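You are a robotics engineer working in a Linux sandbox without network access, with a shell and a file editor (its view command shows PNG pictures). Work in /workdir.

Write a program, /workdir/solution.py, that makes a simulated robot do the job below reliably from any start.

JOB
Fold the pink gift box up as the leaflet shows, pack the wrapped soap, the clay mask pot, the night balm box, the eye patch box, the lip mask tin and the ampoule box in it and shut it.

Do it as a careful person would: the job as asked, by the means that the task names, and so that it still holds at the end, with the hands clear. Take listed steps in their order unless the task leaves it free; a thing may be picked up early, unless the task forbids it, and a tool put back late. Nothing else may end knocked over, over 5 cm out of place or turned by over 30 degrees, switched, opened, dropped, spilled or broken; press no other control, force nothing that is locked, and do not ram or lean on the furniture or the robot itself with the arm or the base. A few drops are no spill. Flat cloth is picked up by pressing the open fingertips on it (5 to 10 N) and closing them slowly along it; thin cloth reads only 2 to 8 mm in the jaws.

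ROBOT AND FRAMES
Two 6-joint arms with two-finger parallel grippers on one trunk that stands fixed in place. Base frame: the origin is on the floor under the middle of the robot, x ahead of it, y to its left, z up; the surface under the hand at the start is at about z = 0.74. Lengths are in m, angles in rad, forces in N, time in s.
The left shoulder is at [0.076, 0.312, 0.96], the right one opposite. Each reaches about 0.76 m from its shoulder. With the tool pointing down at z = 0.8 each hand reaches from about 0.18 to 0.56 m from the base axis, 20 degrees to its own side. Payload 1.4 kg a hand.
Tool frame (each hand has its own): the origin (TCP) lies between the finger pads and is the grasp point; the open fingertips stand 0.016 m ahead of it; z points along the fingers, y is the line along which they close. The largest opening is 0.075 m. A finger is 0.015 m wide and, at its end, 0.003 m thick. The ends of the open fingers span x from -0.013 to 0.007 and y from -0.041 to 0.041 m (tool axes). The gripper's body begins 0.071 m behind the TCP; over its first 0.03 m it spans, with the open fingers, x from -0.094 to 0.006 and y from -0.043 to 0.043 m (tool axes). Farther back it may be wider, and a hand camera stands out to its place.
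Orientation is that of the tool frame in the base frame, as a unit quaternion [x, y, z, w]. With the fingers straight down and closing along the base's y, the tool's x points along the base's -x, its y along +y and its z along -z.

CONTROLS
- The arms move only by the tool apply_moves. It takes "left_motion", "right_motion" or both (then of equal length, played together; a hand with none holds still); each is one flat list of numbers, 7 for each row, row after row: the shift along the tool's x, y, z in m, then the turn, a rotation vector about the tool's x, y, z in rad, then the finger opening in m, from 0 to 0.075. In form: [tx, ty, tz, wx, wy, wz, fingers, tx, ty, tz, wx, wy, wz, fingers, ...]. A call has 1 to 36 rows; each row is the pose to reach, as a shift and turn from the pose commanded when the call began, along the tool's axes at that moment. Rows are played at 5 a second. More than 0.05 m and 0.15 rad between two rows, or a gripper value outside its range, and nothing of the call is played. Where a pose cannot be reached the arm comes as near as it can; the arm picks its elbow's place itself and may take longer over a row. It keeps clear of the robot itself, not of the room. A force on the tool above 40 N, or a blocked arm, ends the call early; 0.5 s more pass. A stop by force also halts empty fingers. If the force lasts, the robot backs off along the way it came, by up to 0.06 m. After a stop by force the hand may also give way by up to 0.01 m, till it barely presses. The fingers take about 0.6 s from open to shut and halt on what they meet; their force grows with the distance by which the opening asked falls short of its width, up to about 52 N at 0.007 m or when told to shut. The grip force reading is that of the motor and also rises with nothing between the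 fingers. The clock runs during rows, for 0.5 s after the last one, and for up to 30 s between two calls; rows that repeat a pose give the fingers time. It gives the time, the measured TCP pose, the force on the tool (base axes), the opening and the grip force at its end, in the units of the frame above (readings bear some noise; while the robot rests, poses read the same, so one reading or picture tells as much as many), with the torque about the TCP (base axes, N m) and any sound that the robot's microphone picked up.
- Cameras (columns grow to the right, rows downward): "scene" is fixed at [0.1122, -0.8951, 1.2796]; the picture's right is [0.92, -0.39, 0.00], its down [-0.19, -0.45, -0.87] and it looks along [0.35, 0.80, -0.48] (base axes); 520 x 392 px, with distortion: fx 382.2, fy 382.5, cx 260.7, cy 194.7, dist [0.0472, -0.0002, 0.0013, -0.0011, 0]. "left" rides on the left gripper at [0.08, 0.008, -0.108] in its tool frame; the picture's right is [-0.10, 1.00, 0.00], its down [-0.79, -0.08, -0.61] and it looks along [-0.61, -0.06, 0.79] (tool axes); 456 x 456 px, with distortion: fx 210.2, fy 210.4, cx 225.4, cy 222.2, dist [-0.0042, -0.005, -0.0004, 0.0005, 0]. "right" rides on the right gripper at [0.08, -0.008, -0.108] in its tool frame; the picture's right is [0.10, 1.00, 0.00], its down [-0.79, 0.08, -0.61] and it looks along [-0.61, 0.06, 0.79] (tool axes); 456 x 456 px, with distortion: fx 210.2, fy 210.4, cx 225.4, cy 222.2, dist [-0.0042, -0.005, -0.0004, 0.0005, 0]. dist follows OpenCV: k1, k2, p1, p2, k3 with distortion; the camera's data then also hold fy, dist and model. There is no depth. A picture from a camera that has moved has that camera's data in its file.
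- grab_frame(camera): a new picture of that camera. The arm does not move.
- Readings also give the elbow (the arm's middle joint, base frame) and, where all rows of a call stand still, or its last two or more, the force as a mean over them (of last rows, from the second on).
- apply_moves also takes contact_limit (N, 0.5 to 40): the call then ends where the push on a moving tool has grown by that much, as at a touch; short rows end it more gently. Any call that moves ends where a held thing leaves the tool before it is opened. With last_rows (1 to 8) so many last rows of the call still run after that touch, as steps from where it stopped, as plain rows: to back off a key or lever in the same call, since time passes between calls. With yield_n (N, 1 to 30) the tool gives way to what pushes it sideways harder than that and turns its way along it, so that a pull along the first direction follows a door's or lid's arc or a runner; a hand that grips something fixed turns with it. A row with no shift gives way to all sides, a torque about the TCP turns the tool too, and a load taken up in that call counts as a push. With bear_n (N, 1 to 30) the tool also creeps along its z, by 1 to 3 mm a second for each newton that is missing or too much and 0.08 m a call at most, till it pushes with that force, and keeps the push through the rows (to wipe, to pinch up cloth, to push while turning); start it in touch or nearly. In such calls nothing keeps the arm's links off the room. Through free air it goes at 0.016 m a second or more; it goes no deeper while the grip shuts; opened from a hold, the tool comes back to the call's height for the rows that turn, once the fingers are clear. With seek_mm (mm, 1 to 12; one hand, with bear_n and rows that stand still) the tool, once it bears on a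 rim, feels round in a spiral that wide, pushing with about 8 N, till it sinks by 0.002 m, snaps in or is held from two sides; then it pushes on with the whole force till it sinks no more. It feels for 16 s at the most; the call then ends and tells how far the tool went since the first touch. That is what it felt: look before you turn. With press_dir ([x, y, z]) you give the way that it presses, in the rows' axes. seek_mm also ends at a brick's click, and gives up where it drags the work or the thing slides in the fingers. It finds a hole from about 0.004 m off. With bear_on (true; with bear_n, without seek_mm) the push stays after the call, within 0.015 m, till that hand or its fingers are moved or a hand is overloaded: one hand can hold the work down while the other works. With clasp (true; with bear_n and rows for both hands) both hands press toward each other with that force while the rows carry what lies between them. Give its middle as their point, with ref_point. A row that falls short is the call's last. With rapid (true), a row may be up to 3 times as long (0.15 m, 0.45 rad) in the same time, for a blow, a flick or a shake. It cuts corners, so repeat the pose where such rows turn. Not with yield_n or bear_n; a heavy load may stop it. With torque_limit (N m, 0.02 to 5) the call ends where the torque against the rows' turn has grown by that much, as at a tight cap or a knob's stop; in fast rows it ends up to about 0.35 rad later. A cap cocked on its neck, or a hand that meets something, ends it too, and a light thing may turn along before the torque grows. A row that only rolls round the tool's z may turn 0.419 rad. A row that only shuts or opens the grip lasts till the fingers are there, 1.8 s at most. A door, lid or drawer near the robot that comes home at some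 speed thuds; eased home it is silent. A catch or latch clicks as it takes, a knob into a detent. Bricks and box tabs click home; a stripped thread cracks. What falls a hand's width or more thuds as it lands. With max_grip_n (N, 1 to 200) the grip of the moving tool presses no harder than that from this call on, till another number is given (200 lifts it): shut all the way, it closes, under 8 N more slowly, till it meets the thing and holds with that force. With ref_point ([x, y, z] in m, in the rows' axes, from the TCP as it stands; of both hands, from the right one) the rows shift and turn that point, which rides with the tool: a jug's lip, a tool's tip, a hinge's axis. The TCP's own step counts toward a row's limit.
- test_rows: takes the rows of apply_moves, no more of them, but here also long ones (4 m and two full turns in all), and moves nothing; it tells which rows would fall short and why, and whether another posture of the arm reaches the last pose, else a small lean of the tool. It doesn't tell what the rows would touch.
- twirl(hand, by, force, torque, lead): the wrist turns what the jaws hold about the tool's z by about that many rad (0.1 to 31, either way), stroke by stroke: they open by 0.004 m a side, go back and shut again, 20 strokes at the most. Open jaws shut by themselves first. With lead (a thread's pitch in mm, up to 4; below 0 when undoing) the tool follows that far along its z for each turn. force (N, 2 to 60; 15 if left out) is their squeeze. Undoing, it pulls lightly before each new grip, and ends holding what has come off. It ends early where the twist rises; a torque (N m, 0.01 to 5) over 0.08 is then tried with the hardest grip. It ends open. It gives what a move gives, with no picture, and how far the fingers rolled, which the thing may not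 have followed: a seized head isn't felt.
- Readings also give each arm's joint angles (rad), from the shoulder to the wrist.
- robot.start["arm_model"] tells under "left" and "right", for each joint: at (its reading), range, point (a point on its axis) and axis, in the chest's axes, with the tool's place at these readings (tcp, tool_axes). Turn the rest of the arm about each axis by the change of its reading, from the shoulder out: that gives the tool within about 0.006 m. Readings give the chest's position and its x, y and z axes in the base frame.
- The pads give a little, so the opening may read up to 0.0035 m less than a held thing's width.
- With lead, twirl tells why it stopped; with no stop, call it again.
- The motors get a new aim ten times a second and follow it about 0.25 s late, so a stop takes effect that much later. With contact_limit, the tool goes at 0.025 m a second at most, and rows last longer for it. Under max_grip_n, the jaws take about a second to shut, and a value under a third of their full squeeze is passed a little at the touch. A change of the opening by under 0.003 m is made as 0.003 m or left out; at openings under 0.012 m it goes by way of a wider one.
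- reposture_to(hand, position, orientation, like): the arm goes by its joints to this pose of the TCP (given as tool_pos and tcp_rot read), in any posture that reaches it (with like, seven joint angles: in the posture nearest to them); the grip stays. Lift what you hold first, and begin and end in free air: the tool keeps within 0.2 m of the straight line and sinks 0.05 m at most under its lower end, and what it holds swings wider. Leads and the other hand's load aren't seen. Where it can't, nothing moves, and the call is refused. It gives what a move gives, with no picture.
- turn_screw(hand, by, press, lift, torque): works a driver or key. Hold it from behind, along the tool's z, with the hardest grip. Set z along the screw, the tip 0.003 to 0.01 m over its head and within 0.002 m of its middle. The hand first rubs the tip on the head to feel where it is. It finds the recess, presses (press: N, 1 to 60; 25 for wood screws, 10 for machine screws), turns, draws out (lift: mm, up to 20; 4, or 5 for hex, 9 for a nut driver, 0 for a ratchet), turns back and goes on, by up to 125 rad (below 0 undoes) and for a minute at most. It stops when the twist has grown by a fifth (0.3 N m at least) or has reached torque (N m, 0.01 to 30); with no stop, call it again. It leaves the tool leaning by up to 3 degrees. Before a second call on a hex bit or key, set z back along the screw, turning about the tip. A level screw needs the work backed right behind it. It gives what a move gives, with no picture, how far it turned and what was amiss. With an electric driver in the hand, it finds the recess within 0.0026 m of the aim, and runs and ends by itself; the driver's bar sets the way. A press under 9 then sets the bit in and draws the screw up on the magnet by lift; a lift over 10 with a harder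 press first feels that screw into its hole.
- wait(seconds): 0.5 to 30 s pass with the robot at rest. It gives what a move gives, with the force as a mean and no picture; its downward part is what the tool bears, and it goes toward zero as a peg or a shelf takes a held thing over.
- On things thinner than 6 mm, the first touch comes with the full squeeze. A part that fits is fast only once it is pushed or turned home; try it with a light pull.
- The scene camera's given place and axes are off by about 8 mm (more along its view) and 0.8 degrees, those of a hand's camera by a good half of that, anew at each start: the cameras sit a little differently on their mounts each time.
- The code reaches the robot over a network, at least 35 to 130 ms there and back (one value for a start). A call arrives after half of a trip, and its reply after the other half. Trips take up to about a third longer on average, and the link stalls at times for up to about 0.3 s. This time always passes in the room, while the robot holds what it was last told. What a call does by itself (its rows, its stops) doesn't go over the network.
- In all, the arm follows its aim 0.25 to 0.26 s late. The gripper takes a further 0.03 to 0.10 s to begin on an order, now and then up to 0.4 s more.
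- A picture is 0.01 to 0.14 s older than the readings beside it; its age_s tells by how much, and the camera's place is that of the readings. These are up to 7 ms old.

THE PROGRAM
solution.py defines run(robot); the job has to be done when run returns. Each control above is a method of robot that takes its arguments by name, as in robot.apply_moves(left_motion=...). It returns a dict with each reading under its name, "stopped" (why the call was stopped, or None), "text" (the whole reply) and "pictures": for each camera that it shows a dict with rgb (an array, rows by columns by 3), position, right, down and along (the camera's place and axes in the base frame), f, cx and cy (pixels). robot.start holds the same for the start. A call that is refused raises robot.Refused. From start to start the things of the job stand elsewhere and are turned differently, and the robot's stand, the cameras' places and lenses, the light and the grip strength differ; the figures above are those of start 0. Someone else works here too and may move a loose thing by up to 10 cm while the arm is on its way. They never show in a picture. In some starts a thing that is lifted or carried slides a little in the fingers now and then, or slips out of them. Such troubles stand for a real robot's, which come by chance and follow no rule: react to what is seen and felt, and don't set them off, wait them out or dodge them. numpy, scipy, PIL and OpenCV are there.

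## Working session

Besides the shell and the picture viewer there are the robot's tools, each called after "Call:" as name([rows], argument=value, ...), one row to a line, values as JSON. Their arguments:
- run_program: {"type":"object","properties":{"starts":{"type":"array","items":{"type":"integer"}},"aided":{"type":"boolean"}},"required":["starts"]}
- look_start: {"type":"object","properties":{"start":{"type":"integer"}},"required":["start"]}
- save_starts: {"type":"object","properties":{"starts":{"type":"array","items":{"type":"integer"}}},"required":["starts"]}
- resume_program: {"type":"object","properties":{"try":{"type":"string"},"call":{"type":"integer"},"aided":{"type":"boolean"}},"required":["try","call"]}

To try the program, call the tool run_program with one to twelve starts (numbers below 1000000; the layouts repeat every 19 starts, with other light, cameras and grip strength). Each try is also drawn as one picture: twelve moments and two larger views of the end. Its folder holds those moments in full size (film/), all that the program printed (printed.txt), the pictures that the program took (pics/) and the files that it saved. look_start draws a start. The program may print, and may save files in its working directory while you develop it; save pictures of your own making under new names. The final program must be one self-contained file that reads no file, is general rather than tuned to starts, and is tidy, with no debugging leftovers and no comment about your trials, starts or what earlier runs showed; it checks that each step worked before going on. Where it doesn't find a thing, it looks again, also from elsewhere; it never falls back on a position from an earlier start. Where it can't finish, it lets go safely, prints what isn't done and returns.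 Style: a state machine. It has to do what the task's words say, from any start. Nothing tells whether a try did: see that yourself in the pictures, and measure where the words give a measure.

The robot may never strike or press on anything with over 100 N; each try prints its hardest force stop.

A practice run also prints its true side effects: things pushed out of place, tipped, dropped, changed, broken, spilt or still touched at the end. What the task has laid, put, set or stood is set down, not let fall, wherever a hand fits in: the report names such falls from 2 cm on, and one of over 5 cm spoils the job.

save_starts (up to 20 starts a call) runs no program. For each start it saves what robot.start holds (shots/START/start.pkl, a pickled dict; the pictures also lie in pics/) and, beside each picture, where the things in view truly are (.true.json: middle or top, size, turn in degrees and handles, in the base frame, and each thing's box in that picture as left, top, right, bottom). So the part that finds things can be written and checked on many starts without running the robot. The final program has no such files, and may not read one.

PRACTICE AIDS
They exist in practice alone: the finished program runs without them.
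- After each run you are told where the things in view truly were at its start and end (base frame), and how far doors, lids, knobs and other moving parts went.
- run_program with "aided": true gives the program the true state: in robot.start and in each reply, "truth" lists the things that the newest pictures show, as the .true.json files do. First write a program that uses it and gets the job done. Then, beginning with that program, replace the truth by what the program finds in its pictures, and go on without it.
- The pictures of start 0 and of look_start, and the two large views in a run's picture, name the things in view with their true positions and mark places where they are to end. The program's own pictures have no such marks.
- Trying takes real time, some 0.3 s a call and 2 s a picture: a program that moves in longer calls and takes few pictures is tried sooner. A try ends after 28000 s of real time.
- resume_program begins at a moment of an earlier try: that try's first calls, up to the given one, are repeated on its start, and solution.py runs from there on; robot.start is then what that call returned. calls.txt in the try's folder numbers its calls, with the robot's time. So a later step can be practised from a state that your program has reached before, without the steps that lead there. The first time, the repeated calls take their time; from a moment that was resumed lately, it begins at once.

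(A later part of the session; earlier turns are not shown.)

```bash
cd /workdir; cat dev/p8_wall.py dev/x_dev.py dev/sum.sh dev/y.sh
```

```text
# ---------------------------------------------------------------- the ears and the front wall

PITCHES = (0, 12, -12, 24, -24)


class Fork(Stroke):
    """The fingers straddle an ear from above, and the wrist rolls it round its crease."""
    LAST = 148

    def __init__(self, box, name, side, lean):
        wall = PANELS[name].parent
        self.first = math.degrees(box.folds[name])
        self.loose = Crease(box, name)
        self.held = Crease(box.folded({wall: math.radians(90 - lean)}), name)
        self.righting = -0.009 * (UP + Crease(box, wall).out)     # pulls the side upright
        self.side = side                # 1 with the camera towards the ear's tip
        self.expect(name, 0, 120)

    def pose(self, degrees, crease=None):
        crease = crease or self.held
        down = -self.held.axis * np.sign(self.held.axis[2])
        return tool_at(crease.at(0.035 + 0.008 * self.side, degrees),
                       axes(down, self.side * self.held.way(degrees)))

    def hover(self):
        return shifted(self.pose(self.first, self.loose), 0.07 * UP), 0.04

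    def poses(self):
        return [self.hover()[0], self.pose(self.first, self.loose), shifted(self.pose(85), 0.07 * UP),
                *map(self.pose, np.linspace(self.first, self.LAST, 4)[1:])]

    def play(self, arm):
        arm.move(self.pose(self.first, self.loose), step=0.02, hold=1)
        arm.settle(0.003)
        arm.move((self.pose(self.first), 0.012), step=0.004)
        arm.move(*map(self.pose, np.linspace(self.first, self.LAST, 18)), width=0.004, hold=6)
        arm.move(*map(self.pose, np.linspace(self.LAST, 85, 8)[1:]))
        arm.move(width=0, max_grip_n=5)
        arm.move(shifted(arm.goal, self.righting), step=0.004, hold=1)
        arm.move(width=0.025, max_grip_n=200)
        arm.move(shifted(arm.goal, 0.07 * UP))


def fork_ear(rig, name):
    return perform(rig, lambda box, *kind: Fork(box, name, *kind),
                   {(side, lean): 0.2 * lean for side in (1, -1) for lean in (5, 12)}, rig.holds())


class Squeeze(Stroke):
    """One finger backs a side from outside, and the other one lays its ear flat against it."""
    RADIUS = 0.034                      # of the place where the inner finger pushes

    def __init__(self, box, name, side, pitch):
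        self.crease = Crease(box.folded({PANELS[name].parent: math.pi / 2}), name)
        self.first = math.degrees(box.folds[name]) - 20
        self.axes = axes(-UP, -side * self.crease.out) @ turn([0, 1, 0], math.radians(pitch))
        top = np.array([0.007 if side > 0 else -0.021, 0.0, TIP[2] - 0.019])
        self.lead = -self.axes @ (top - TIP) @ self.crease.out     # of the edge that meets the ear
        self.expect(name, 50, 115)

    def pose(self, angle, outer=0.002):
        out, inner, _ = self.RADIUS * heading(angle)
        point = (self.crease.point + (out + self.lead * min(1, (180 - angle) / 45)) * self.crease.out
                 + (inner - outer) / 2 * self.crease.up + 0.005 * UP)
        return tool_at(point, self.axes), max(inner + outer, 0.0)

    def hover(self):
        T, width = self.pose(self.first, 0.014)
        return shifted(T, 0.075 * UP), width

    def path(self):
        return [self.pose(a, np.interp(a, [90, 120, 180], [0.01, 0.002, 0.0]))
                for a in np.linspace(self.first, 180, 14)]

    def poses(self):
        return [T for T, _ in [self.hover(), self.pose(self.first, 0.014)] + self.path()[::-6]]

    def play(self, arm):
        arm.move(self.pose(self.first, 0.014), step=0.025, hold=1)
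        arm.settle(0.003)
        arm.move(*self.path(), hold=5, max_grip_n=12)
        T, width = self.pose(65, 0.012)
        arm.move(*self.path()[:3:-1], (T, width), shifted(T, 0.075 * UP), max_grip_n=200)


def squeeze_ear(rig, name):
    return perform(rig, lambda box, *kind: Squeeze(box, name, *kind),
                   {(side, pitch): 0.1 * abs(pitch) + 3 * (side < 0) for side in (1, -1)
                    for pitch in (0, 15, -15, 28, -28)}, rig.holds())


def back_pins(rig):
    return rig.holds([("floor", -0.055)])


def scoop_inner(rig):
    return perform(rig, lambda box, *kind: Scoop(box, "inner", *kind), kinds_of((15, 7), PITCHES),
                   back_pins(rig))


def strip(wall, bend, radius):
    """A place on the inner wall, as (outward, up) from the front wall's crease, for an angle of
    the front wall and of the inner wall against it."""
    return (0.056 * heading(wall) + radius * heading(wall + bend))[:2]


class Lift(Stroke):
    """The fingers pinch the standing inner wall and draw the front wall up by it."""
    watched, outcomes = (0.0, 0.08), [choices(6.0, front=(0, 60), inner=(45, 100))]

    def __init__(self, box, side, lean, pitch):
        self.crease = Crease(box, "front", side * (0.012 + 0.0005 * pitch))
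        self.side, self.lean, self.pitch = side, lean, pitch
        self.wall = raised(box, "front")
        self.slant = min(self.wall + raised(box, "inner"), 90 + lean)

    def pose(self, wall, slant):
        out, up = strip(wall, slant - wall, 0.036)
        return tool_at(self.crease.point + out * self.crease.out + up * UP,
                       self.crease.grip(slant, self.side, self.pitch))

    def hover(self):
        return shifted(self.pose(self.wall, self.slant), 0.06 * UP), 0.04

    def path(self):
        return list(map(self.pose, np.linspace(self.wall, 66, 10),
                        np.linspace(self.slant, 90 + self.lean, 10)))

    def retreat(self):
        end = self.pose(38, 90 + self.lean)
        return [end, shifted(end, -0.045 * end[:3, 2])]

    def poses(self):
        return [self.hover()[0], *self.path()[::3], self.retreat()[1]]

    def play(self, arm):
        arm.move(self.path()[0], step=0.02, hold=1)
        arm.settle(0.003)
        arm.move(width=0, hold=2, max_grip_n=20)
        arm.move(*self.path(), hold=4)
        low, away = self.retreat()
        arm.move(low, step=0.012)
        arm.move(width=0.04, hold=1, max_grip_n=200)
        arm.move(away)


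def lift_front(rig):
    return perform(rig, Lift, kinds_of((25, 15), PITCHES), back_pins(rig))


class Tuck(Stroke):
    """The open hand leans over the front wall. The outer finger raises the wall and backs it,
    while the inner one folds the inner wall down over the ears. Then the hand holds the double
    wall together, and the other one presses its ridge down till the tabs click into the floor."""
    LEAN = 45
    watched = (0.0, 0.05)
    outcomes = [[folds | {"top": 0.25} for folds in choices(7.0, front=(20, 90), inner=(50, 110))]
                + [dict.fromkeys(("front", "inner", "top"), math.pi / 2)]]

    def __init__(self, box, side, pitch, aside, hold_pitch):
        self.crease = Crease(box, "front", side * (0.012 + 0.0005 * pitch))
        self.side, self.pitch, self.first = side, pitch, raised(box, "front")
        crease = Crease(box, "front", aside)
        self.holding = tool_at(crease.point - 0.0024 * crease.out + 0.024 * UP,
                               crease.grip(90, side, hold_pitch))

    def pose(self, outer, lean, width):
        """With the outer fingertip at a place, as (outward, up) from the crease."""
        point = self.crease.point + outer[0] * self.crease.out + outer[1] * UP
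        return tool_at(point, self.crease.grip(90 - lean, self.side, self.pitch),
                       [0.0015, -self.side * width / 2, TIP[2]]), width

    def hover(self, height=0.09):
        out, up = strip(self.first, 0, 0)
        return self.pose((out + 0.016, max(up - 0.018, 0.011) + height), self.LEAN, OPEN)

    def raising(self):
        return [self.pose(0.043 * heading(wall) + [0.005, 0, 0], self.LEAN, OPEN)
                for wall in np.linspace(self.first, 90, 7)]

    def tucking(self, bend, off):
        inner = strip(90, bend, 0.032)
        outer = np.array([0.0, np.interp(bend, [60, 90, 120, 150], [0.043, 0.036, 0.03, 0.024])])
        lean = math.degrees(math.atan2(inner[1] - outer[1], outer[0] - inner[0]))
        return self.pose(outer + [off, 0], np.clip(lean, 0, self.LEAN),
                         float(np.linalg.norm(inner - outer)))

    def poses(self):
        return [T for T, _ in (self.hover(), self.hover(0), self.raising()[-1], self.tucking(110, 0),
                               self.tucking(165, 0))] + [shifted(self.holding, 0.06 * UP), self.holding]

    def fold(self, arm, off):
        """Close on the two walls, and give way again if the inner one sticks."""
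        for bend in (85, 100, 115, 130, 145, 160, 180):
            arm.move(self.tucking(bend, off), step=0.008, max_grip_n=20)
            if arm.get("gripper_width") > arm.width + 0.009:
                arm.move(self.tucking(90, off), self.tucking(70, off), step=0.008)
                return False
        return True

    def latch(self, arm, press):
        rig, other = arm.rig, arm.other
        arm.move(self.holding, width=0.014, step=0.015, hold=1, max_grip_n=200)
        arm.settle(0.002)
        arm.move(width=0, hold=2, max_grip_n=10)
        other.lift_off()
        rig.join(other, rig.place @ press.poses[1], press.width)
        rig.heard = ""
        for aside in (0.0, 0.005, -0.005):
            T = shifted(rig.place @ press.poses[0], aside * self.crease.out)
            with contextlib.suppress(Halt):
                other.bear(T, carry(T, TIP), 30.0)
                arm.move(width=0.012, hold=2, max_grip_n=200)
            arm.move(width=0, hold=2, max_grip_n=10)
            other.lift_off()
            if "click" in rig.heard:
                break

    def play(self, arm, press):
        arm.move(self.hover(0), step=0.02, hold=1)
        arm.settle(0.002)
        arm.move(*self.raising(), hold=1)
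        if any(self.fold(arm, off) for off in (0.004, 0.002, 0.0, -0.002)):
            arm.move(width=0, hold=2, max_grip_n=40)
            self.latch(arm, press)
            arm.move(width=0.04, hold=2, max_grip_n=200)
            arm.move(shifted(arm.goal, 0.06 * UP))
        else:
            arm.move(*self.raising()[::-1], self.hover(0), self.hover(), max_grip_n=200)


def ridge_presses(rig):
    """The ways to press on the front wall's ridge, with the fingertips staggered across it."""
    found = []
    for u, across, half, pitch in itertools.product(
            (-0.075, -0.05, 0.05, 0.075), (20, 35, 50, -20, -35, -50), (90, 270), (0, 15, -15)):
        T = tool_at([u, 0.071, TABLE + 0.056], upright(half + across, pitch))
        found += [Way(arm, [T, shifted(T, 0.045 * UP)], 0.1 * abs(pitch), beside=slice(-1, None),
                      width=0.008 / abs(heading(across)[1]) - PAD) for arm in rig.arms.values()]
    return found


def tuck_front(rig):
    return perform(rig, Tuck, {(side, pitch, aside, held): 0.1 * abs(pitch) + 0.03 * abs(held)
                               for side in (1, -1) for pitch in PITCHES for aside in (0.06, -0.06)
                               for held in (0, 25 * side * np.sign(-aside))},
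                   back_pins(rig), ridge_presses(rig))


# ---------------------------------------------------------------- the lid

class Hoist(Stroke):
    """The fingers pinch a wing, which turns between them, and raise the lid and the back wall."""
    watched, outcomes = (0.0, -0.08), [choices(5.0, back=(0, 70), lid=(-10, 20))]

    def __init__(self, box, wing, pitch):
        self.box, self.wing, sign = box, wing, PANELS[wing].out[0]
        self.first = raised(box, "back")
        self.spot = [sign * 0.1235, -0.2405, 0.0]
        self.axes = (box.frame()[:3, :3] @ turn([0, 1, 0], sign * (math.pi / 2 - box.folds[wing]))
                     @ upright(-90, pitch))

    def pose(self, back, lift=0.0):
        T = self.box.folded({"back": math.radians(back)}).frames()[self.wing]
        return tool_at(carry(T, self.spot) + lift * UP, self.axes, [0.001, 0.0, 0.009])

    def hover(self):
        return self.pose(self.first, 0.07), 0.04

    def poses(self):
        return [self.hover()[0], self.pose(self.first), self.pose(45, 0.055), self.pose(82)]

    def play(self, arm):
        arm.move(self.pose(self.first, 0.03), hold=1)
        arm.settle()
        arm.move(self.pose(self.first), step=0.015, hold=1)
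        arm.move(width=0, hold=2, max_grip_n=4)
        arm.move(*[self.pose(a, 0.005) for a in np.linspace(self.first, 82, 18)], hold=3)
        arm.move(*[self.pose(a, 0.005) for a in np.linspace(82, 45, 9)])
        arm.move(width=0.016, hold=1, max_grip_n=200)
        arm.move(shifted(arm.goal, -0.05 * self.axes[:, 2]))


def hoist_back(rig):
    return perform(rig, Hoist, {(wing, pitch): 0.2 * abs(pitch) for pitch in (0, 12, -12)
                                for wing in ("far wing", "near wing")},
                   rig.holds([("floor", 0.036)], [{"back": math.pi / 2}]), arms=[rig.right])


class Nudge:
    """The shut fingers lean over the front wall and push the lid's flap in."""

    def __init__(self, box, side, pitch):
        self.crease, self.side = Crease(box, "front"), side
        self.axes = self.crease.grip(60, side, pitch)

    def at(self, v, z):
        return tool_at(self.crease.point + (v - 0.0745) * self.crease.out + z * UP, self.axes,
                       [0.0015, self.side * PAD, TIP[2]])

    def on(self, gape, fold, clear=0.0):
        """For the angle by which the lid is still open, and that of the flap."""
        v, z, _ = (0.142 * heading(gape) + 0.029 * heading(gape - fold)
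                   + clear * heading(gape - fold + 90) + [-0.0765, 0.052, 0.0])
        return self.at(v, z)

    def poses(self):
        return [self.on(30, 48, 0.04), self.at(0.061, 0.06), self.at(0.12, 0.1)]


class Shut(Stroke):
    """The shut fingers get behind the lid's end and carry it over. Then they go astride its hinge:
    one backs the back wall, and the other lowers the lid while the other hand pushes the flap in."""
    LEAN = 35
    watched = (0.0, -0.03)
    outcomes = [choices(5.0, back=(20, 90), lid=(0, 95)), choices(5.0, flap=(10, 95))]

    def __init__(self, box, side, pitch):
        self.crease, self.side, self.pitch = Crease(box, "back"), side, pitch
        self.back, self.first = raised(box, "back"), raised(box, "back") + raised(box, "lid")

    def behind(self, slant, clear=0.0):
        """For an angle of the lid over the table behind the box."""
        back = np.interp(slant, [self.first, max(98, self.first + 20)], [self.back, 90])
        edge = self.crease.at(0.052, back) + 0.142 * self.crease.way(slant)
        depth, along = np.interp(slant, [60, 100], [0.012, 0.025]), max(slant, 90 - self.LEAN)
        return tool_at(edge - depth * self.crease.way(along)
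                       + (0.003 + clear) * self.crease.way(along - 90),
                       self.crease.grip(90 - self.LEAN, self.side, self.pitch))

    def astride(self, gape, ahead=0.048, lean=38, width=0.06):
        """For the angle by which the lid is still open, with the front fingertip on it."""
        point = (self.crease.point - ahead * self.crease.out
                 + (0.0528 + ahead * math.tan(math.radians(gape))) * UP)
        return tool_at(point, self.crease.grip(90 - lean, self.side, self.pitch),
                       [0.0015, self.side * width / 2, TIP[2]]), width

    def hover(self):
        T = self.behind(self.first, 0.022)
        return shifted(T, -0.07 * T[:3, 2]), 0.0

    def poses(self):
        return [self.hover()[0], self.behind(self.first, 0.022), self.behind(max(self.first, 100)),
                self.astride(34, 0.092, 24, 0)[0], *(self.astride(gape)[0] for gape in (55, 30, -10))]

    def play(self, arm, aid):
        rig, other = arm.rig, arm.other
        arm.move(self.behind(self.first, 0.022), step=0.025, hold=1)
        arm.settle(0.003)
        arm.move(*map(self.behind, np.arange(self.first, max(135, self.first + 1), 4)))
        arm.move(self.astride(34, 0.092, 24, 0), self.astride(30, 0.044, 22, OPEN),
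                 self.astride(30, 0.044, 38, OPEN), self.astride(30), step=0.008, hold=1)
        rig.estimate.assume("back", math.radians(89), 0.04)
        rig.estimate.assume("lid", math.radians(58), 0.1)
        rig.estimate.loosen(0.15, "flap")
        rig.join(other, Nudge(rig.box, *aid.kind).poses()[0], 0.0)
        for _ in range(2):
            rig.glance(other)
            self.crease = Crease(rig.box, "back")
            arm.move(self.astride(30), hold=1)
            arm.settle()
        self.close(arm, Nudge(rig.box, *aid.kind))

    def close(self, arm, nudge):
        other = arm.other
        other.move(nudge.on(30, 48, 0.02), hold=1)
        other.settle()
        other.move(*[nudge.on(30, fold) for fold in (55, 70, 85, 97)], step=0.008, hold=1)
        other.settle()
        for gape, z in ((24, 0.079), (18, 0.068), (13, 0.06)):
            arm.move(self.astride(gape))
            other.move(nudge.at(0.061, z), step=0.008, hold=1)
            other.settle(0.002)
        arm.move(self.astride(6), hold=1)
        other.move(nudge.at(0.09, 0.075), nudge.at(0.12, 0.1), step=0.015)
        free = arm.get("force")[2]
        for gape in (0, -5, -10, -15):
            arm.move(self.astride(gape), step=0.004, hold=1)
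            if arm.get("force")[2] > max(free, 3) + 6:
                break
        arm.move(self.astride(0, width=0.07), self.astride(55, width=0.07), step=0.015)


def shut_lid(rig):
    kinds = {(side, pitch): 0.1 * abs(pitch) for side in (1, -1) for pitch in (0, -15, -28)}
    nudges = [Way(rig.left, Nudge(rig.model, side, pitch).poses(), 0.1 * abs(pitch),
                  kind=(side, pitch), beside=slice(-2, None))
              for side in (1, -1) for pitch in (0, 15, -15, 28, -28)]
    return perform(rig, Shut, kinds, aids=nudges, arms=[rig.right])


# ---- development harness
import pickle, os, copy, time, io, inspect, traceback
np.set_printoptions(linewidth=220,suppress=True,precision=3)
INRUN='runs' in os.getcwd()
LOG=open('log.txt','w') if INRUN else None
NAMES={'right side':'near','left side':'far','front wall':'front','wall top':'top','inner wall':'inner','back wall':'back','lid':'lid','lid flap':'flap','right lid wing':'near wing','left lid wing':'far wing','right front ear':'near front ear','left front ear':'far front ear','right back ear':'near back ear','left back ear':'far back ear'}
ITEMS=['wrapped soap','clay mask pot','night balm box','eye patch box','lip mask tin','ampoule box']
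CHEAT=True; RESUME=None; UNTIL=None; MAXT=3000; MAXFAIL=4
class D:
    n=0; log={}; T={}; fresh=[]; tag=''; prints=0; fails=0
class Enough(Exception): pass
def say(*a): print(f'#{D.n}',*a,file=LOG,flush=True)
def print(*a,**k):
    import builtins
    if 'file' not in k and INRUN: say('PRINT',*a); D.prints+=1
    else: builtins.print(*a,**k)
_call=Rig.call
def _note(rig,r):
    if r.get('truth'): D.fresh=[t['name'].replace('pink gift box ','') for t in r['truth']]
    for t in r.get('truth') or []: D.T[t['name'].replace('pink gift box ','')]=t
    D.log[D.n]=dict(last={k:v for k,v in rig.reading.items() if k not in('pictures','truth','arm_model')},T=dict(D.T),fresh=list(D.fresh),pics=dict(r.get('pictures') or {}),tag=D.tag,aim={h:a.aim for h,a in rig.arms.items()},mem={'tag':D.tag})
def _logged(rig,name,**kw):
    if rig.reading['time']>MAXT: raise Enough('time')
    r=_call(rig,name,**kw); D.n+=1; _note(rig,r)
    if name not in('grab_frame','test_rows'):
        f=inspect.currentframe().f_back; who=[]
        while f and len(who)<2:
            if f.f_code.co_name not in('move','call','main','run','<module>','<genexpr>','_perform') and not (f.f_code.co_name=='play' and isinstance(f.f_locals.get('self'),Arm)): who.append(f.f_code.co_name)
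            f=f.f_back
        for h in HANDS:
            if h+'_motion' in kw: st(rig.arms[h],'  '+'<'.join(who))
    if name=='apply_moves' and 'out of reach' in r['text']: say('SHORT',[x for x in r['text'].split('\n') if 'out of reach' in x][0][55:])
    if r.get('stopped'): say('STOP',r['stopped'][:110])
    if r.get('heard'): say('SOUND',r['heard'])
    return r
Rig.call=_logged
def truebox():
    b=D.T['pink gift box']; return Box(b['centre'][0],b['centre'][1],np.radians((b['yaw']+360)%360-180),{v:np.radians(D.T[k]['now']) for k,v in NAMES.items() if k in D.T})
def short(n): return ''.join(w[0] if i or ' ' in n else w for i,w in enumerate(n.split()))
def truth():
    if 'pink gift box' not in D.T: return ''
    b=D.T['pink gift box']
    return f"[{b['centre'][0]*1000:.0f} {b['centre'][1]*1000:.0f} {(b['centre'][2]-0.741)*1000:.0f} y{(b['yaw']+360)%360-180:.0f} t{b['tilt']}] "+' '.join(f"{short(v)}={D.T[k]['now']:.0f}" for k,v in NAMES.items() if k in D.fresh and abs(D.T[k]['now'])>0.7)
def st(arm,tag=''):
    T=arm.tool(); say(tag,arm.hand[0],'tip',((carry(T,TIP)-[0,0,TABLE])*1000).round().astype(int),'err',((carry(T,TIP)-carry(arm.goal,TIP))*1000).round().astype(int),f"w {arm.get('gripper_width')*1000:.1f} g {arm.get('grip_force'):.0f} F",np.round(arm.get('force')).astype(int),truth())
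class _P(pickle.Pickler):
    def persistent_id(s,o): return o.__name__ if isinstance(o,type) and globals().get(o.__name__) is o and o.__module__==__name__ else None
class _U(pickle.Unpickler):
    def persistent_load(s,i): return globals()[i]
def Pick(o):
    f=io.BytesIO(); _P(f).dump(o); return f.getvalue()
def Unpick(b): return _U(io.BytesIO(b)).load()
def snap(job):
    rig=job.rig; robot=rig.robot; keep=rig.reading; rig.robot=None
    rig.reading={k:v for k,v in keep.items() if k not in('pictures','truth')}
    D.log[D.n]['state']=Pick(job); rig.robot=robot; rig.reading=keep
_turn=Job.take_turn
def _take_turn(job):
    if UNTIL and job.waiting[0][1]==UNTIL: raise Enough('until')
    snap(job); D.tag=job.waiting[0][1]; say('TURN',D.tag,job.turns,f"t={job.rig.reading['time']:.0f}"); before=D.prints; _turn(job)
    D.fails=D.fails+1 if D.prints>before else 0
    if D.fails>=MAXFAIL: raise Enough('troubles')
Job.take_turn=_take_turn
_perform0=perform
def _perform(rig,plan,kinds,*a,**k):
    def told(box,*kind):
        s=plan(box,*kind)
        if box.x!=0: say('STROKE',type(s).__name__,[n for n in PANELS if hasattr(s,'outcomes') and n in s.outcomes[0][0]],kind)
        return s
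    t=time.time(); ok=_perform0(rig,told,kinds,*a,**k)
    if not ok: say('NOROOM',f'{time.time()-t:.0f}s')
    return ok
perform=_perform
_slide=Rig.slide
def _logged_slide(rig,goal):
    say('SLIDE',rig.estimate.mean[:3]*[1,1,57.3],'->',goal*[1,1,57.3],'haul' if rig.handles() else 'drag'); _slide(rig,goal)
Rig.slide=_logged_slide
def main(job): job.run()
def run(robot):
    if RESUME:
        L=pickle.load(open(f'/workdir/runs/{RESUME[0]}/log.pkl','rb')); D.n=RESUME[1]; e=L[D.n]; D.T=dict(e['T']); D.fresh=e['fresh']
        D.log={0:L[0],D.n:e}; job=Unpick(e['state']); job.rig.robot=robot; job.waiting=list(Job.STATES[-len(job.waiting):]); del L
    else:
        job=Job(robot); _note(job.rig,robot.start); D.log[0]['start']={k:v for k,v in robot.start.items() if k!='pictures'}
    try: main(job)
    except (Trouble,Enough) as e: say('END',repr(e))
    except Exception: say('CRASH',traceback.format_exc())
    finally: say('FIN',f"t={job.rig.reading['time']:.0f}",truth()); pickle.dump(D.log,open('log.pkl','wb'))
_update=Estimate.update
def _logged_update(E,views,groups=()):
    before=Pick((E,[(v.camera,v.given,v.pivot,v.gain,np.packbits(v.free>0)) for v in views],list(groups))); t=time.time()
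    mean0,cov0=E.mean.copy(),E.cov.copy()
    ok=_update(E,views,groups); D.log[D.n].setdefault('updates',[]).append(before); o=''
    if 'pink gift box' in D.T:
        b=truebox(); c=carry(E.box.frame(),[0,0.002,0]); o=f"err {np.array([(c[0]-b.x)*1000,(c[1]-b.y)*1000,np.degrees(E.mean[2]-b.yaw)]).round(1)} "
        o+=' '.join(f"{short(v)} {E.angle(v):.0f}/{D.T[k]['now']:.0f}{'' if k in D.fresh else '?'}" if k in D.T else f"{short(v)} {E.angle(v):.0f}/-" for k,v in NAMES.items() if abs(E.angle(v))>2.5 or abs(D.T.get(k,{}).get('now',0))>2.5)
    else: o=' '.join(f"{short(v)} {E.angle(v):.0f}" for v in NAMES.values() if abs(E.angle(v))>2.5)
    bad=False
    if 'pink gift box' in D.T and D.n>0:
        wrong=[v for k,v in NAMES.items() if k in D.fresh and v not in('top','inner') and abs(E.angle(v)-D.T[k]['now'])>10]
        bad=not ok or wrong or np.hypot(c[0]-b.x,c[1]-b.y)>0.013 or ('inner wall' in D.fresh and abs(E.angle('top')+E.angle('inner')-np.degrees(b.folds['top']+b.folds['inner']))>14)
    say('GLANCE' if inspect.currentframe().f_back.f_code.co_name=='glance' else 'LOOK','BAD' if bad else 'good',ok,f'{E.agreement:.2f} at {E.mean[0]:.3f} {E.mean[1]:.3f} {np.degrees(E.mean[2]):.0f}',o,f'{time.time()-t:.1f}s')
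    if bad and CHEAT:
        E.mean,E.cov=mean0,cov0
        c=carry(b.frame(),[0,-0.002,0]); E.place(Box(c[0],c[1],b.yaw),0.003)
        for k,v in NAMES.items():
            if k in D.fresh: E.assume(v,np.radians(D.T[k]['now']),0.03)
        return True
    return ok
Estimate.update=_logged_update
def tv(*names):
    inv={v:k for k,v in NAMES.items()}
    return ' '.join(f"{short(n)}={D.T[inv[n]]['now']:.1f}{'' if inv[n] in D.fresh else '?'}" for n in names if inv[n] in D.T)
def local(arm):
    return (carry(inverse(truebox().frame()),carry(arm.tool(),TIP))*1000+[0,2,0]).round().astype(int)
#!/bin/bash
# sum.sh RUN [pattern]  compact log of each start
for d in /workdir/runs/$1*; do echo "== $(basename $d)"; grep -v " tip \[" $d/log.txt | grep -v "GLANCE good" | sed -e 's/np\.\(int\|float\)64//g' -e 's/ good True//' -e 's/ at 0\./ ./' -e 's/(the readings.*//' -e 's/ [0-9.]*s$//' | awk '/STROKE/{k=$0; sub(/^#[0-9]+ /,"",k); if(k==pk)next; pk=k; np=0} /TURN/{pk=""; t=$0; next} /PRINT/{np++} np>2&&!/FIN/{next} {if(t!=""){split(t,a," "); printf "[%s %s %s] ",a[1],substr(a[3],1,5) a[4],a[5]; t=""} print}' | grep -E "${2:-.}" | cut -c1-${W:-190}; done
#!/bin/bash
# usage: y.sh < experiment  (all tidy parts + harness + main(rig))
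cd /workdir; cat dev/p[1-9]*_*.py dev/x_dev.py - > solution.py; python3 -m py_compile solution.py
```

```bash
cd /workdir; cat dev/p3_see.py dev/p4_know.py; cat dev/lib.py
```

```text
# ---------------------------------------------------------------- pictures

PINK = 0.13                             # card is pinker than this, the table and greys are not
PINK_STEP = 0.55                        # from the table to the card
CORNER_SPLITS = np.cumsum([len(panel.corners) for panel in PANELS.values()])[:-1]


class View:
    """A picture with its camera."""

    def __init__(self, picture, camera="scene"):
        self.camera, self.gain = camera, np.eye(6)      # how the estimated errors move the camera
        R = np.column_stack([picture["right"], picture["down"], picture["along"]])
        self.pose = pose(Rotation.from_matrix(R).as_matrix(), picture["position"])
        self.given = self.pose
        self.pivot = self.pose[:3, 3]       # the point about which the pose is in doubt
        self.focal = np.array([picture["f"], picture.get("fy", picture["f"])])
        self.centre = np.array([picture["cx"], picture["cy"]])
        self.dist = np.array(picture.get("dist", np.zeros(5)), float)
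        self.rgb = np.asarray(picture["rgb"])[..., :3]
        logs = np.log(cv2.GaussianBlur(self.rgb.astype(np.float32), (0, 0), 0.7) + 4)
        self.light = logs.mean(2)
        self.tint = logs[..., ::2] - logs[..., 1:2]         # red and blue against green
        self.pink = self.tint.sum(2)
        self.free = np.ones(self.light.shape, np.float32)   # 0 where the robot is in the way
        self.votes = None

    def hide(self, points, margin):
        """Leave out the part of the picture that a convex body covers."""
        hull = cv2.convexHull(self.project(points).round().astype(np.int32))
        cv2.fillConvexPoly(self.free, hull, 0)
        cv2.polylines(self.free, [hull], True, 0, 2 * margin)

    def project(self, points):
        local = (np.asarray(points, float) - self.pose[:3, 3]) @ self.pose[:3, :3]
        depth = np.maximum(local[..., 2], 0.01)
        x, y = local[..., 0] / depth, local[..., 1] / depth
        k1, k2, p1, p2, _ = self.dist
        r2 = np.minimum(x * x + y * y, 2.5)
        grow = 1 + k1 * r2 + k2 * r2 * r2
        bent = np.stack([x * grow + 2 * p1 * x * y + p2 * (r2 + 2 * x * x),
                         y * grow + 2 * p2 * x * y + p1 * (r2 + 2 * y * y)], -1)
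        return bent * self.focal + self.centre

    def rays(self, pixels):
        (fx, fy), (cx, cy) = self.focal, self.centre
        flat = cv2.undistortPoints(np.asarray(pixels, float).reshape(-1, 1, 2),
                                   np.array([[fx, 0, cx], [0, fy, cy], [0, 0, 1]]), self.dist)
        return np.c_[flat[:, 0], np.ones(len(flat))] @ self.pose[:3, :3].T

    def slope(self, points, normals):
        """How far each point moves along a picture direction for a step along x, y, z."""
        local = (points - self.pose[:3, 3]) @ self.pose[:3, :3]
        across = normals * self.focal / local[:, 2:]
        along = -(across * local[:, :2]).sum(1) / local[:, 2]
        return np.c_[across, along] @ self.pose[:3, :3].T

    def cover(self, box):
        """How well the box covers what is pink, and leaves the table bare."""
        if self.votes is None:
            votes = np.interp(self.pink, [-0.15, -0.07, 0.14, 0.24], [-1, -0.3, -0.3, 1])
            self.votes = (votes * self.free)[::2, ::2].astype(np.float32)
        mask = np.zeros(self.votes.shape, np.uint8)
        corners = (self.project(box.corners()) * 4).round().astype(np.int32)
        for polygon in np.split(corners, CORNER_SPLITS):
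            cv2.fillConvexPoly(mask, polygon, 1, shift=3)
        return float(self.votes[mask > 0].sum())

    def correct(self, twist):
        self.pose = twisted(self.given, twist, self.pivot)

    @staticmethod
    def read(image, pixels):
        """Values of an image at pixels; 0 outside of it."""
        where = np.asarray(pixels, np.float32)
        flat = where.reshape(-1, 2)
        flat = np.vstack([flat, np.zeros((-len(flat) % 1024 or 1024, 2), np.float32)])
        values = cv2.remap(image, flat.reshape(-1, 1024, 2), None, cv2.INTER_LINEAR)
        values = values.reshape(-1, *image.shape[2:])[:where.size // 2]
        return values.reshape(where.shape[:-1] + image.shape[2:])

    def across(self, image, pixels, normals, offsets):
        """Profiles of an image across edges, smoothed along them."""
        lines = pixels[:, None] + offsets[None, :, None] * normals[:, None]
        beside = normals[:, None, ::-1] * [1, -1]
        return sum(self.read(image, lines + k * beside) for k in (-1.5, 0, 1.5)) / 3


def spaced(a, b, spacing=0.006):
    count = int(np.linalg.norm(b - a) / spacing)
    return [a + (b - a) * (i + 1) / (count + 1) for i in range(count)]


def blank_marks():
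    """Points round each panel, and points on the creases and slits, which show as lines while
    the card is flat there. For each: its panel, the panel across the line or -1, its place in
    the flat blank and its outward direction."""
    names, marks = list(PANELS), []
    for k, (name, panel) in enumerate(PANELS.items()):
        for a, b, n in zip(panel.corners, np.roll(panel.corners, -1, 0), panel.normals):
            marks += [(k, -1, p, n) for p in spaced(a, b)]
            if name not in ("floor", "top", "inner") and n @ panel.out < -0.99:
                marks += [(k, names.index(panel.parent), p, n) for p in spaced(a, b)]
            elif "ear" in name and n[0] * a[0] < -0.09:
                marks += [(k, names.index(name.split()[1]), p + 0.00075 * n, n)
                          for p in spaced(a, b, 0.004)]
    return [np.array(column) for column in zip(*marks)]


MARKS = blank_marks()


class Edges:
    """The box's edges and lines as a camera should see them."""

    def __init__(self, view, box):
        frames = box.frames()
        owner, other, flat, outward = MARKS
        placed = np.array(list(frames.values()))
        T, line = placed[owner], other >= 0
        points = np.einsum("nij,nj->ni", T[:, :3, :3], flat) + T[:, :3, 3]
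        outward, faces = np.einsum("nij,nj->ni", T[:, :3, :3], outward), T[:, :3, 2]
        pixels = view.project(points)
        along = view.project(points + 0.001 * np.cross(faces, outward)) - pixels
        normals = along[:, ::-1] * [1, -1] / (np.linalg.norm(along, axis=1)[:, None] + 1e-9)
        slope = view.slope(points, normals)
        sign = np.where((slope * outward).sum(1) < 0, -1, 1)[:, None]
        normals, slope = normals * sign, slope * sign
        side = np.where(line[:, None], view.pose[:3, 3] - points, slope)
        points = points + 0.5 * CARD * faces * np.sign((side * faces).sum(1))[:, None]
        seen = ((view.read(view.free, pixels) > 0.99) & (np.linalg.norm(along, axis=1) > 0.08)
                & ((points - view.pose[:3, 3]) @ view.pose[:3, 2] > 0.03)
                & (~line | (np.abs(T - placed[other]).max((1, 2)) < 0.08)))
        owner, other, line = owner[seen], other[seen], line[seen]
        points, pixels, normals = points[seen], pixels[seen], normals[seen]
        inner, outer, beyond = (
            first_hit(frames, view.pose[:3, 3], view.rays(pixels + k * normals))
            if len(pixels) else owner for k in (-1.5, 1.5, 5.0))
        level = (outer >= 0) & (np.abs((placed[outer, :3, 2] * placed[owner, :3, 2]).sum(1)) > 0.95)
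        keep = np.where(line, beyond == other,
                        (inner == owner) & ~level & ((outer < 0) == (beyond < 0)))
        self.owner, self.points, self.normals = owner[keep], points[keep], normals[keep]
        self.line, self.outline = line[keep], (~line & (outer < 0))[keep]
        self.view, self.frames, self.pixels = view, frames, view.project(self.points)

    def strengths(self, reach):
        """How much the picture looks like each edge, at offsets up to reach pixels."""
        view = self.view
        offsets = np.arange(-reach - 4, reach + 4.1, 0.5)
        pink, light, free = (view.across(image, self.pixels, self.normals, offsets)
                             for image in (view.pink, view.light, view.free))
        count = len(offsets) - 16

        def near(values, first, last):
            return sum(values[:, 8 + k:8 + k + count] for k in range(first, last + 1)) / (
                last - first + 1)
        inside, outside = near(pink, -6, -2), near(pink, 2, 6)
        outline = (near(pink, -4, -1) - near(pink, 1, 4)) / PINK_STEP
        outline *= (inside > PINK) & (outside < PINK)
        outline *= near(light, 2, 6) > near(light, -6, -2) - 0.45
        step = [near(v, -3, -1) - near(v, 1, 3) - (near(v, -6, -4) - near(v, -3, -1)
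                + near(v, 1, 3) - near(v, 4, 6)) * 2 / 3 for v in (light, pink)]
        fold = np.minimum(np.hypot(step[0] / 0.2, step[1] / 0.4), 1.2)
        line = np.tanh((near(light, -8, -5) + near(light, 5, 8) - 2 * near(light, -2, 2)) / 0.12)
        on_card = np.minimum(inside, outside) > PINK
        strength = np.where(self.outline[:, None], outline,
                            np.where(self.line[:, None], line, fold) * on_card)
        return offsets[8:-8], strength * (near(free, -8, 8) > 0.99)

    def match(self, reach):
        """For each edge the offset at which the picture shows it, and how surely."""
        offsets, strength = self.strengths(reach)
        best = np.argmax(strength * np.exp(-0.5 * (offsets / reach) ** 2), 1)
        rows = np.arange(len(best))
        for _ in range(2):
            best = np.clip(best, 1, len(offsets) - 2)
            best += np.argmax([strength[rows, best + k] for k in (-1, 0, 1)], 0) - 1
        best = np.clip(best, 1, len(offsets) - 2)
        a, b, c = (strength[rows, best + k] for k in (-1, 0, 1))
        peak = np.clip(0.5 * (a - c) / np.minimum(a - 2 * b + c, -1e-6), -1, 1)
        sure = np.clip((b - 0.25) / 0.3, 0, 1) * np.where(self.outline, 1.0, 0.5)
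        return offsets[best] + 0.5 * peak, sure

    def evidence(self):
        """How well the edges are borne out where they are expected."""
        best = np.clip(self.strengths(2)[1].max(1, initial=0), 0, 1)
        return float((best - 0.3)[~self.line].sum())

    def slopes(self, box, creases):
        """How the edges move in the picture with the box's x, y, yaw and creases,
        and with the camera."""
        slope = self.view.slope(self.points, self.normals)
        columns = [slope[:, 0], slope[:, 1],
                   np.cross(self.points - [box.x, box.y, 0], slope)[:, 2]]
        for name in creases:
            T, panel = self.frames[name], PANELS[name]
            moves = CARRIES[name][self.owner]
            lever = np.cross(self.points - carry(T, panel.hinge), slope)
            columns.append(moves * (lever @ (T[:3, :3] @ panel.axis)))
        return np.column_stack(columns), -np.c_[slope, np.cross(self.points - self.view.pivot, slope)]


def robust_step(J, miss, sure, prior, offset, reach):
    """Least-squares step that heeds stray matches less and less."""
    step = np.zeros(len(prior))
    for scale in np.geomspace(reach, max(0.2 * reach, 0.7), 5):
        weight = sure / (1 + ((miss - J @ step) / scale) ** 2) ** 2
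        normal = (J.T * weight) @ J + prior
        step = np.linalg.solve(normal, J.T @ (weight * miss) - prior @ offset)
    return step, normal, weight


def finger_outline(width):
    """The fingers' outline as the hand's camera sees it: points in the tool frame, the
    direction of the outline there, and on which side the background is."""
    outer, inner = np.arange(0.009, -0.05, -0.004), np.arange(0.009, -0.03, -0.004)
    thick = np.interp(-outer, [-0.0098, 0.0135, 0.05], [0.002, 0.0061, 0.0211])
    pad = np.interp(-inner, [-0.0098, 0.002, 0.03], [-0.0004, -0.0002, 0.0017])
    lines, sides = [], []
    for s in (1, -1):
        lines += [np.c_[np.full(len(outer), 0.007), s * (width / 2 + thick), outer],
                  np.c_[0.93 * inner - 0.0163, s * (width / 2 + pad), inner]]
        sides += [s] * len(outer) + [-s] * len(inner)
    return np.vstack(lines), np.vstack([np.gradient(a, axis=0) for a in lines]), np.array(sides)


def fit_mount(picture, tool, width):
    """How the camera truly sits on the hand, from the fingers in its picture: a twist in the
    tool frame, and the share of their outline that was found."""
    view = View(picture)
    view.pose = view.given = inverse(tool) @ view.pose
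    view.pivot = view.given[:3, 3]
    bright = np.exp(view.light / 2)
    points, along, sides = finger_outline(width)
    prior, twist = np.diag(np.repeat([0.004, 0.007], 3) ** -2.0), np.zeros(6)
    for reach in (18, 10, 6, 3, 3):
        pixels = view.project(points)
        normals = (view.project(points + 0.1 * along) - pixels)[:, ::-1] * [1, -1]
        normals *= (np.sign(normals[:, 0]) * sides / np.linalg.norm(normals, axis=1))[:, None]
        offsets = np.arange(-reach - 2, reach + 2.1, 0.25)
        line = view.across(bright, pixels, normals, offsets)
        rise = line[:, 16:] + line[:, 12:-4] - line[:, 4:-12] - line[:, :-16]
        slope = view.slope(points, normals)
        step, _, weight = robust_step(
            -np.c_[slope, np.cross(points - view.pivot, slope)], offsets[8:-8][rise.argmax(1)],
            np.clip(rise.max(1) / 3 - 0.3, 0, 1), prior, twist, reach)
        twist += step
        view.correct(twist)
    return twist, float(weight.mean())


def hide_gripper(view, tool, width):
    """Leave a hand's own gripper out of its camera's picture."""
    for s in (1, -1):
        finger = np.array([[0.007, 0.002, 0.016], [-0.004, -0.001, 0.016], [0.007, 0.024, -0.056],
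                           [-0.05, 0.0, -0.035], [0.007, 0.0, -0.056]])
        view.hide(carry(tool, (finger + [0, width / 2, 0]) * [1, s, 1]), 4)
    view.hide(carry(tool, [[0.007, y, z] for y in (-0.2, 0.2) for z in (-0.055, -0.13)]), 4)


# ---------------------------------------------------------------- what is known

SLOT = {name: k for k, name in enumerate(["x", "y", "yaw"] + CREASES)}
OWN = len(SLOT)
ERRORS = {"left": slice(OWN, OWN + 9), "right": slice(OWN + 9, OWN + 18),
          "scene": slice(OWN + 18, OWN + 24)}
VIEW_DOUBT = np.repeat([0.0012, 0.005], 3)      # what is left of a camera's error in each picture


def choices(step=4.0, **ranges):
    """All the ways that creases may stand, from ranges in degrees."""
    found = [{}]
    for name, (low, high) in ranges.items():
        angles = np.radians(np.linspace(low, high, int((high - low) / step) + 2))
        found = [folds | {name.replace("_", " "): angle} for folds in found for angle in angles]
    return found


class Estimate:
    """The box's place and creases, each arm's errors (offsets of its joints and its base) and
    the error of the scene camera's pose, with their covariance."""

    def __init__(self):
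        arm = np.diag(np.r_[np.radians([0.5, 0.4, 0.4, 3.0, 1.8, 1.8]), 0.004, 0.004, 0.004])
        arm[6, 3] = 0.25 * arm[3, 3]        # the wrist's offset is made up for at the base
        self.mean = np.zeros(OWN + 24)
        self.cov = block_diag(np.eye(3), 1e-5 * np.eye(OWN - 3), arm @ arm.T, arm @ arm.T,
                              np.diag(np.repeat([0.008, 0.014], 3) ** 2))

    @staticmethod
    def box_of(state):
        return Box(*state[:3], dict(zip(CREASES, state[3:OWN])))

    @property
    def box(self):
        return self.box_of(self.mean)

    def angle(self, crease):
        return math.degrees(self.mean[SLOT[crease]])

    def doubt(self, name):
        return math.sqrt(self.cov[SLOT[name], SLOT[name]])

    def assume(self, name, value, doubt):
        k = SLOT[name]
        self.cov[k], self.cov[:, k] = 0, 0
        self.mean[k], self.cov[k, k] = value, doubt ** 2

    def loosen(self, doubt, *names):
        for name in names:
            self.cov[SLOT[name], SLOT[name]] += doubt ** 2

    def disturb(self, doubt):
        """The box may have moved by about that much."""
        self.loosen(doubt, "x", "y")
        self.loosen(5 * doubt, "yaw")

    def place(self, box, doubt):
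        for name, value, scale in (("x", box.x, 1), ("y", box.y, 1), ("yaw", box.yaw, 5)):
            self.assume(name, value, scale * doubt)

    @staticmethod
    def arm_gain(J):
        """How an arm's errors move its tool."""
        return np.c_[J, np.eye(6)[:, :3]]

    def arm_error(self, hand, J):
        return self.arm_gain(J) @ self.mean[ERRORS[hand]]

    def search(self, views, box, reach, groups=()):
        """Slide and turn the box, and try the creases' choices, till it covers the pink best."""
        def cover(box):
            return sum(view.cover(box) for view in views)
        for step in np.geomspace(max(reach / 2, 0.004), 0.002, 4):
            for group in groups if step > 0.003 else ():
                box = max((box.folded(folds) for folds in group), key=cover)
            best = cover(box)
            for _ in range(8):
                moves = [box.moved(box.x + dx, box.y + dy, box.yaw + 6 * da) for dx, dy, da
                         in step * np.vstack([np.eye(3), -np.eye(3)])]
                moves += [box.turned(side * 6 * step, [0, v, 0])
                          for side in (1, -1) for v in (0.12, -0.15)]
                scores = [cover(moved) for moved in moves]
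                if max(scores) <= best:
                    break
                box, best = moves[int(np.argmax(scores))], max(scores)
        return box

    def refine(self, views, state, reaches, without=()):
        """Fit everything to the edges in the pictures, from a first guess. It gives the state
        with each view's own error, its information, and each view's matches."""
        size = len(self.mean)
        prior = block_diag(np.linalg.inv(self.cov), *[np.diag(VIEW_DOUBT ** -2.0)] * len(views))
        centre = np.r_[self.mean, np.zeros(6 * len(views))]
        state = np.r_[state, centre[len(state):]]
        left_out = sum((CARRIES[name] for name in without), np.zeros(len(PANELS), int)) > 0
        gains = [np.zeros((6, len(state))) for _ in views]
        for k, (view, gain) in enumerate(zip(views, gains)):
            gain[:, ERRORS[view.camera]] = view.gain
            gain[:, size + 6 * k:size + 6 * k + 6] = np.eye(6)
        for reach in reaches:
            box, rows, misses, weights, edges = self.box_of(state), [], [], [], []
            for view, gain in zip(views, gains):
                view.correct(gain @ state)
                seen = Edges(view, box)
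                miss, sure = seen.match(reach)
                own, camera = seen.slopes(box, CREASES)
                row = camera @ gain
                row[:, :OWN] = own
                rows.append(row)
                misses.append(miss)
                weights.append(0.5 * sure * ~left_out[seen.owner] * (~seen.line | (reach < 9)))
                edges.append(seen)
            step, information, weight = robust_step(
                np.vstack(rows), np.concatenate(misses), np.concatenate(weights),
                prior, state - centre, reach)
            state = state + step
        for view, gain in zip(views, gains):
            view.correct(gain @ state)
        found = 2 * weight[np.concatenate([seen.outline for seen in edges])]
        return state, information, found

    def update(self, views, groups=()):
        """Take in new pictures; each group lists the ways that some creases may stand now.
        It tells whether the pictures bear the box out, and only then keeps what they show."""
        for view in views:
            view.correct(view.gain @ self.mean[ERRORS[view.camera]])
        box = self.search(views, self.box, 2 * self.doubt("x"), groups)
        loose = [name for group in groups for name in group[0]]
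        for name in loose:
            self.assume(name, box.folds[name], 0.15)
        state = np.r_[box.x, box.y, box.yaw, self.mean[3:]]
        unsure = any(np.diag(self.cov)[ERRORS[view.camera]][3] > 4e-4 for view in views)
        state = self.refine(views, state, (24, 17, 12, 8, 5) if unsure else (10, 7, 5), loose)[0]
        for group in groups:
            box = self.box_of(state)
            boxes = sorted((box.folded(folds) for folds in group),
                           key=lambda box: -sum(view.cover(box) for view in views))[:40]
            box = max(boxes, key=lambda box: sum(
                Edges(view, box).evidence() + view.cover(box) / 12 for view in views))
            for name in group[0]:
                state[SLOT[name]] = self.mean[SLOT[name]] = box.folds[name]
        state, information, found = self.refine(views, state, (5, 4, 3, 3))
        self.agreement = found.sum() / (len(found) + 10)
        if self.agreement < 0.4:
            return False
        size = len(self.mean)
        self.mean, self.cov = state[:size], np.linalg.inv(information)[:size, :size]
        return True

    def find(self, view):
        """Look for the box anywhere on the table, in the scene picture."""
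        view.correct(self.mean[ERRORS["scene"]])
        x, y = np.meshgrid(np.arange(0.1, 0.85, 0.005), np.arange(-0.8, 0.5, 0.005))
        pink = view.read(view.pink, view.project(np.stack([x, y, np.full(x.shape, TABLE)], -1)))
        count, labels, stats, _ = cv2.connectedComponentsWithStats(
            cv2.erode((pink > 0.2).astype(np.uint8), np.ones((3, 3))))
        if count < 2:
            return False
        blob = labels == 1 + np.argmax(stats[1:, cv2.CC_STAT_AREA])
        middle = self.box.moved(0, 0, 0).corners().mean(0)
        boxes = []
        for yaw in np.radians(np.arange(-180, 180, 15)):
            off = turn(UP, yaw) @ middle
            boxes.append(self.box.moved(x[blob].mean() - off[0], y[blob].mean() - off[1], yaw))
        boxes = sorted(boxes, key=view.cover)[-8:]
        self.place(max((self.search([view], box, 0.05) for box in boxes), key=view.cover), 0.02)
        return True
import pickle,json,glob,os,sys,time
for f in sorted(glob.glob('/workdir/dev/p[1-9]*_*.py')): exec(compile(open(f).read(),f,'exec'))
np.set_printoptions(linewidth=200,suppress=True,precision=3)
def load(run): return pickle.load(open(f'/workdir/runs/{run}/log.pkl','rb'))
def meas(l,h): return pose(Rotation.from_quat(l[h+'_tcp_rot']).as_matrix(),l[h+'_tool_pos'])
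NAMES={'right side':'near','left side':'far','front wall':'front','wall top':'top','inner wall':'inner','back wall':'back','lid':'lid','lid flap':'flap','right lid wing':'near wing','left lid wing':'far wing','right front ear':'near front ear','left front ear':'far front ear','right back ear':'near back ear','left back ear':'far back ear'}
def truebox(T):
    b=T['pink gift box']; return Box(b['centre'][0],b['centre'][1],np.radians((b['yaw']+360)%360-180),{v:np.radians(T[k]['now']) for k,v in NAMES.items() if k in T})
def draw(view,box,scale=2,reach=3,gamma=0.6):
    im=cv2.resize((255*(view.rgb[...,::-1]/255.)**gamma).astype(np.uint8),None,fx=scale,fy=scale,interpolation=cv2.INTER_CUBIC)
    e=Edges(view,box); m,s=e.match(reach)
    for p,o,l,k in zip(e.pixels,e.outline,e.line,s):
        cv2.circle(im,tuple(int(v) for v in ((p+0.5)*scale-0.5).round()),1,((0,255,0) if o else (255,0,0) if l else (255,255,0)) if k>0.2 else (0,0,255),-1)
    return im
def sheet(ims,cols,out='/workdir/v/a.png'):
    H=max(i.shape[0] for i in ims);W=max(i.shape[1] for i in ims)
    ims=[cv2.copyMakeBorder(i,0,H-i.shape[0],0,W-i.shape[1],0) for i in ims]
    while len(ims)%cols: ims.append(np.zeros_like(ims[0]))
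    cv2.imwrite(out,np.vstack([np.hstack(ims[r:r+cols]) for r in range(0,len(ims),cols)]))
def truth(k):
    T={}
    for f in glob.glob(f'/workdir/shots/{k}/pics/*.true.json'):
        d=json.load(open(f)); d=d if isinstance(d,list) else d.get('things',d)
        for t in d: T[t['name'].replace('pink gift box ','')]=t
    return T
def start(k): return pickle.load(open(f'/workdir/shots/{k}/start.pkl','rb'))
class R_: pass
def mkrig(s):
    r=R_(); r.start=s; return Rig(r)
import io
class _U(pickle.Unpickler):
    def persistent_load(s,i): return globals()[i]
def Unpick(b): return _U(io.BytesIO(b)).load()
def replay(L,n,k=0):
    """estimate before, views and groups of the look that ended at call n"""
    E,vs,groups=Unpick(L[n]['updates'][k]); views=[]
    for i,(cam,given,pivot,gain,free) in enumerate(vs):
        m=max(j for j in L if j<=n and cam in L[j]['pics'])
        v=View(L[m]['pics'][cam],cam); v.pose=v.given=given; v.pivot,v.gain,v.free=pivot,gain,(np.unpackbits(free)[:v.free.size].reshape(v.free.shape) if free.ndim==1 else free).astype(np.float32); views.append(v)
    return E,views,groups
def looks(L): return [n for n in L if 'updates' in L[n]]
def snapshot(run,n): return Unpick(load(run)[n]['state'])
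def experiment():
    s=open('/tmp/e.py').read(); exec(s,globals())
```

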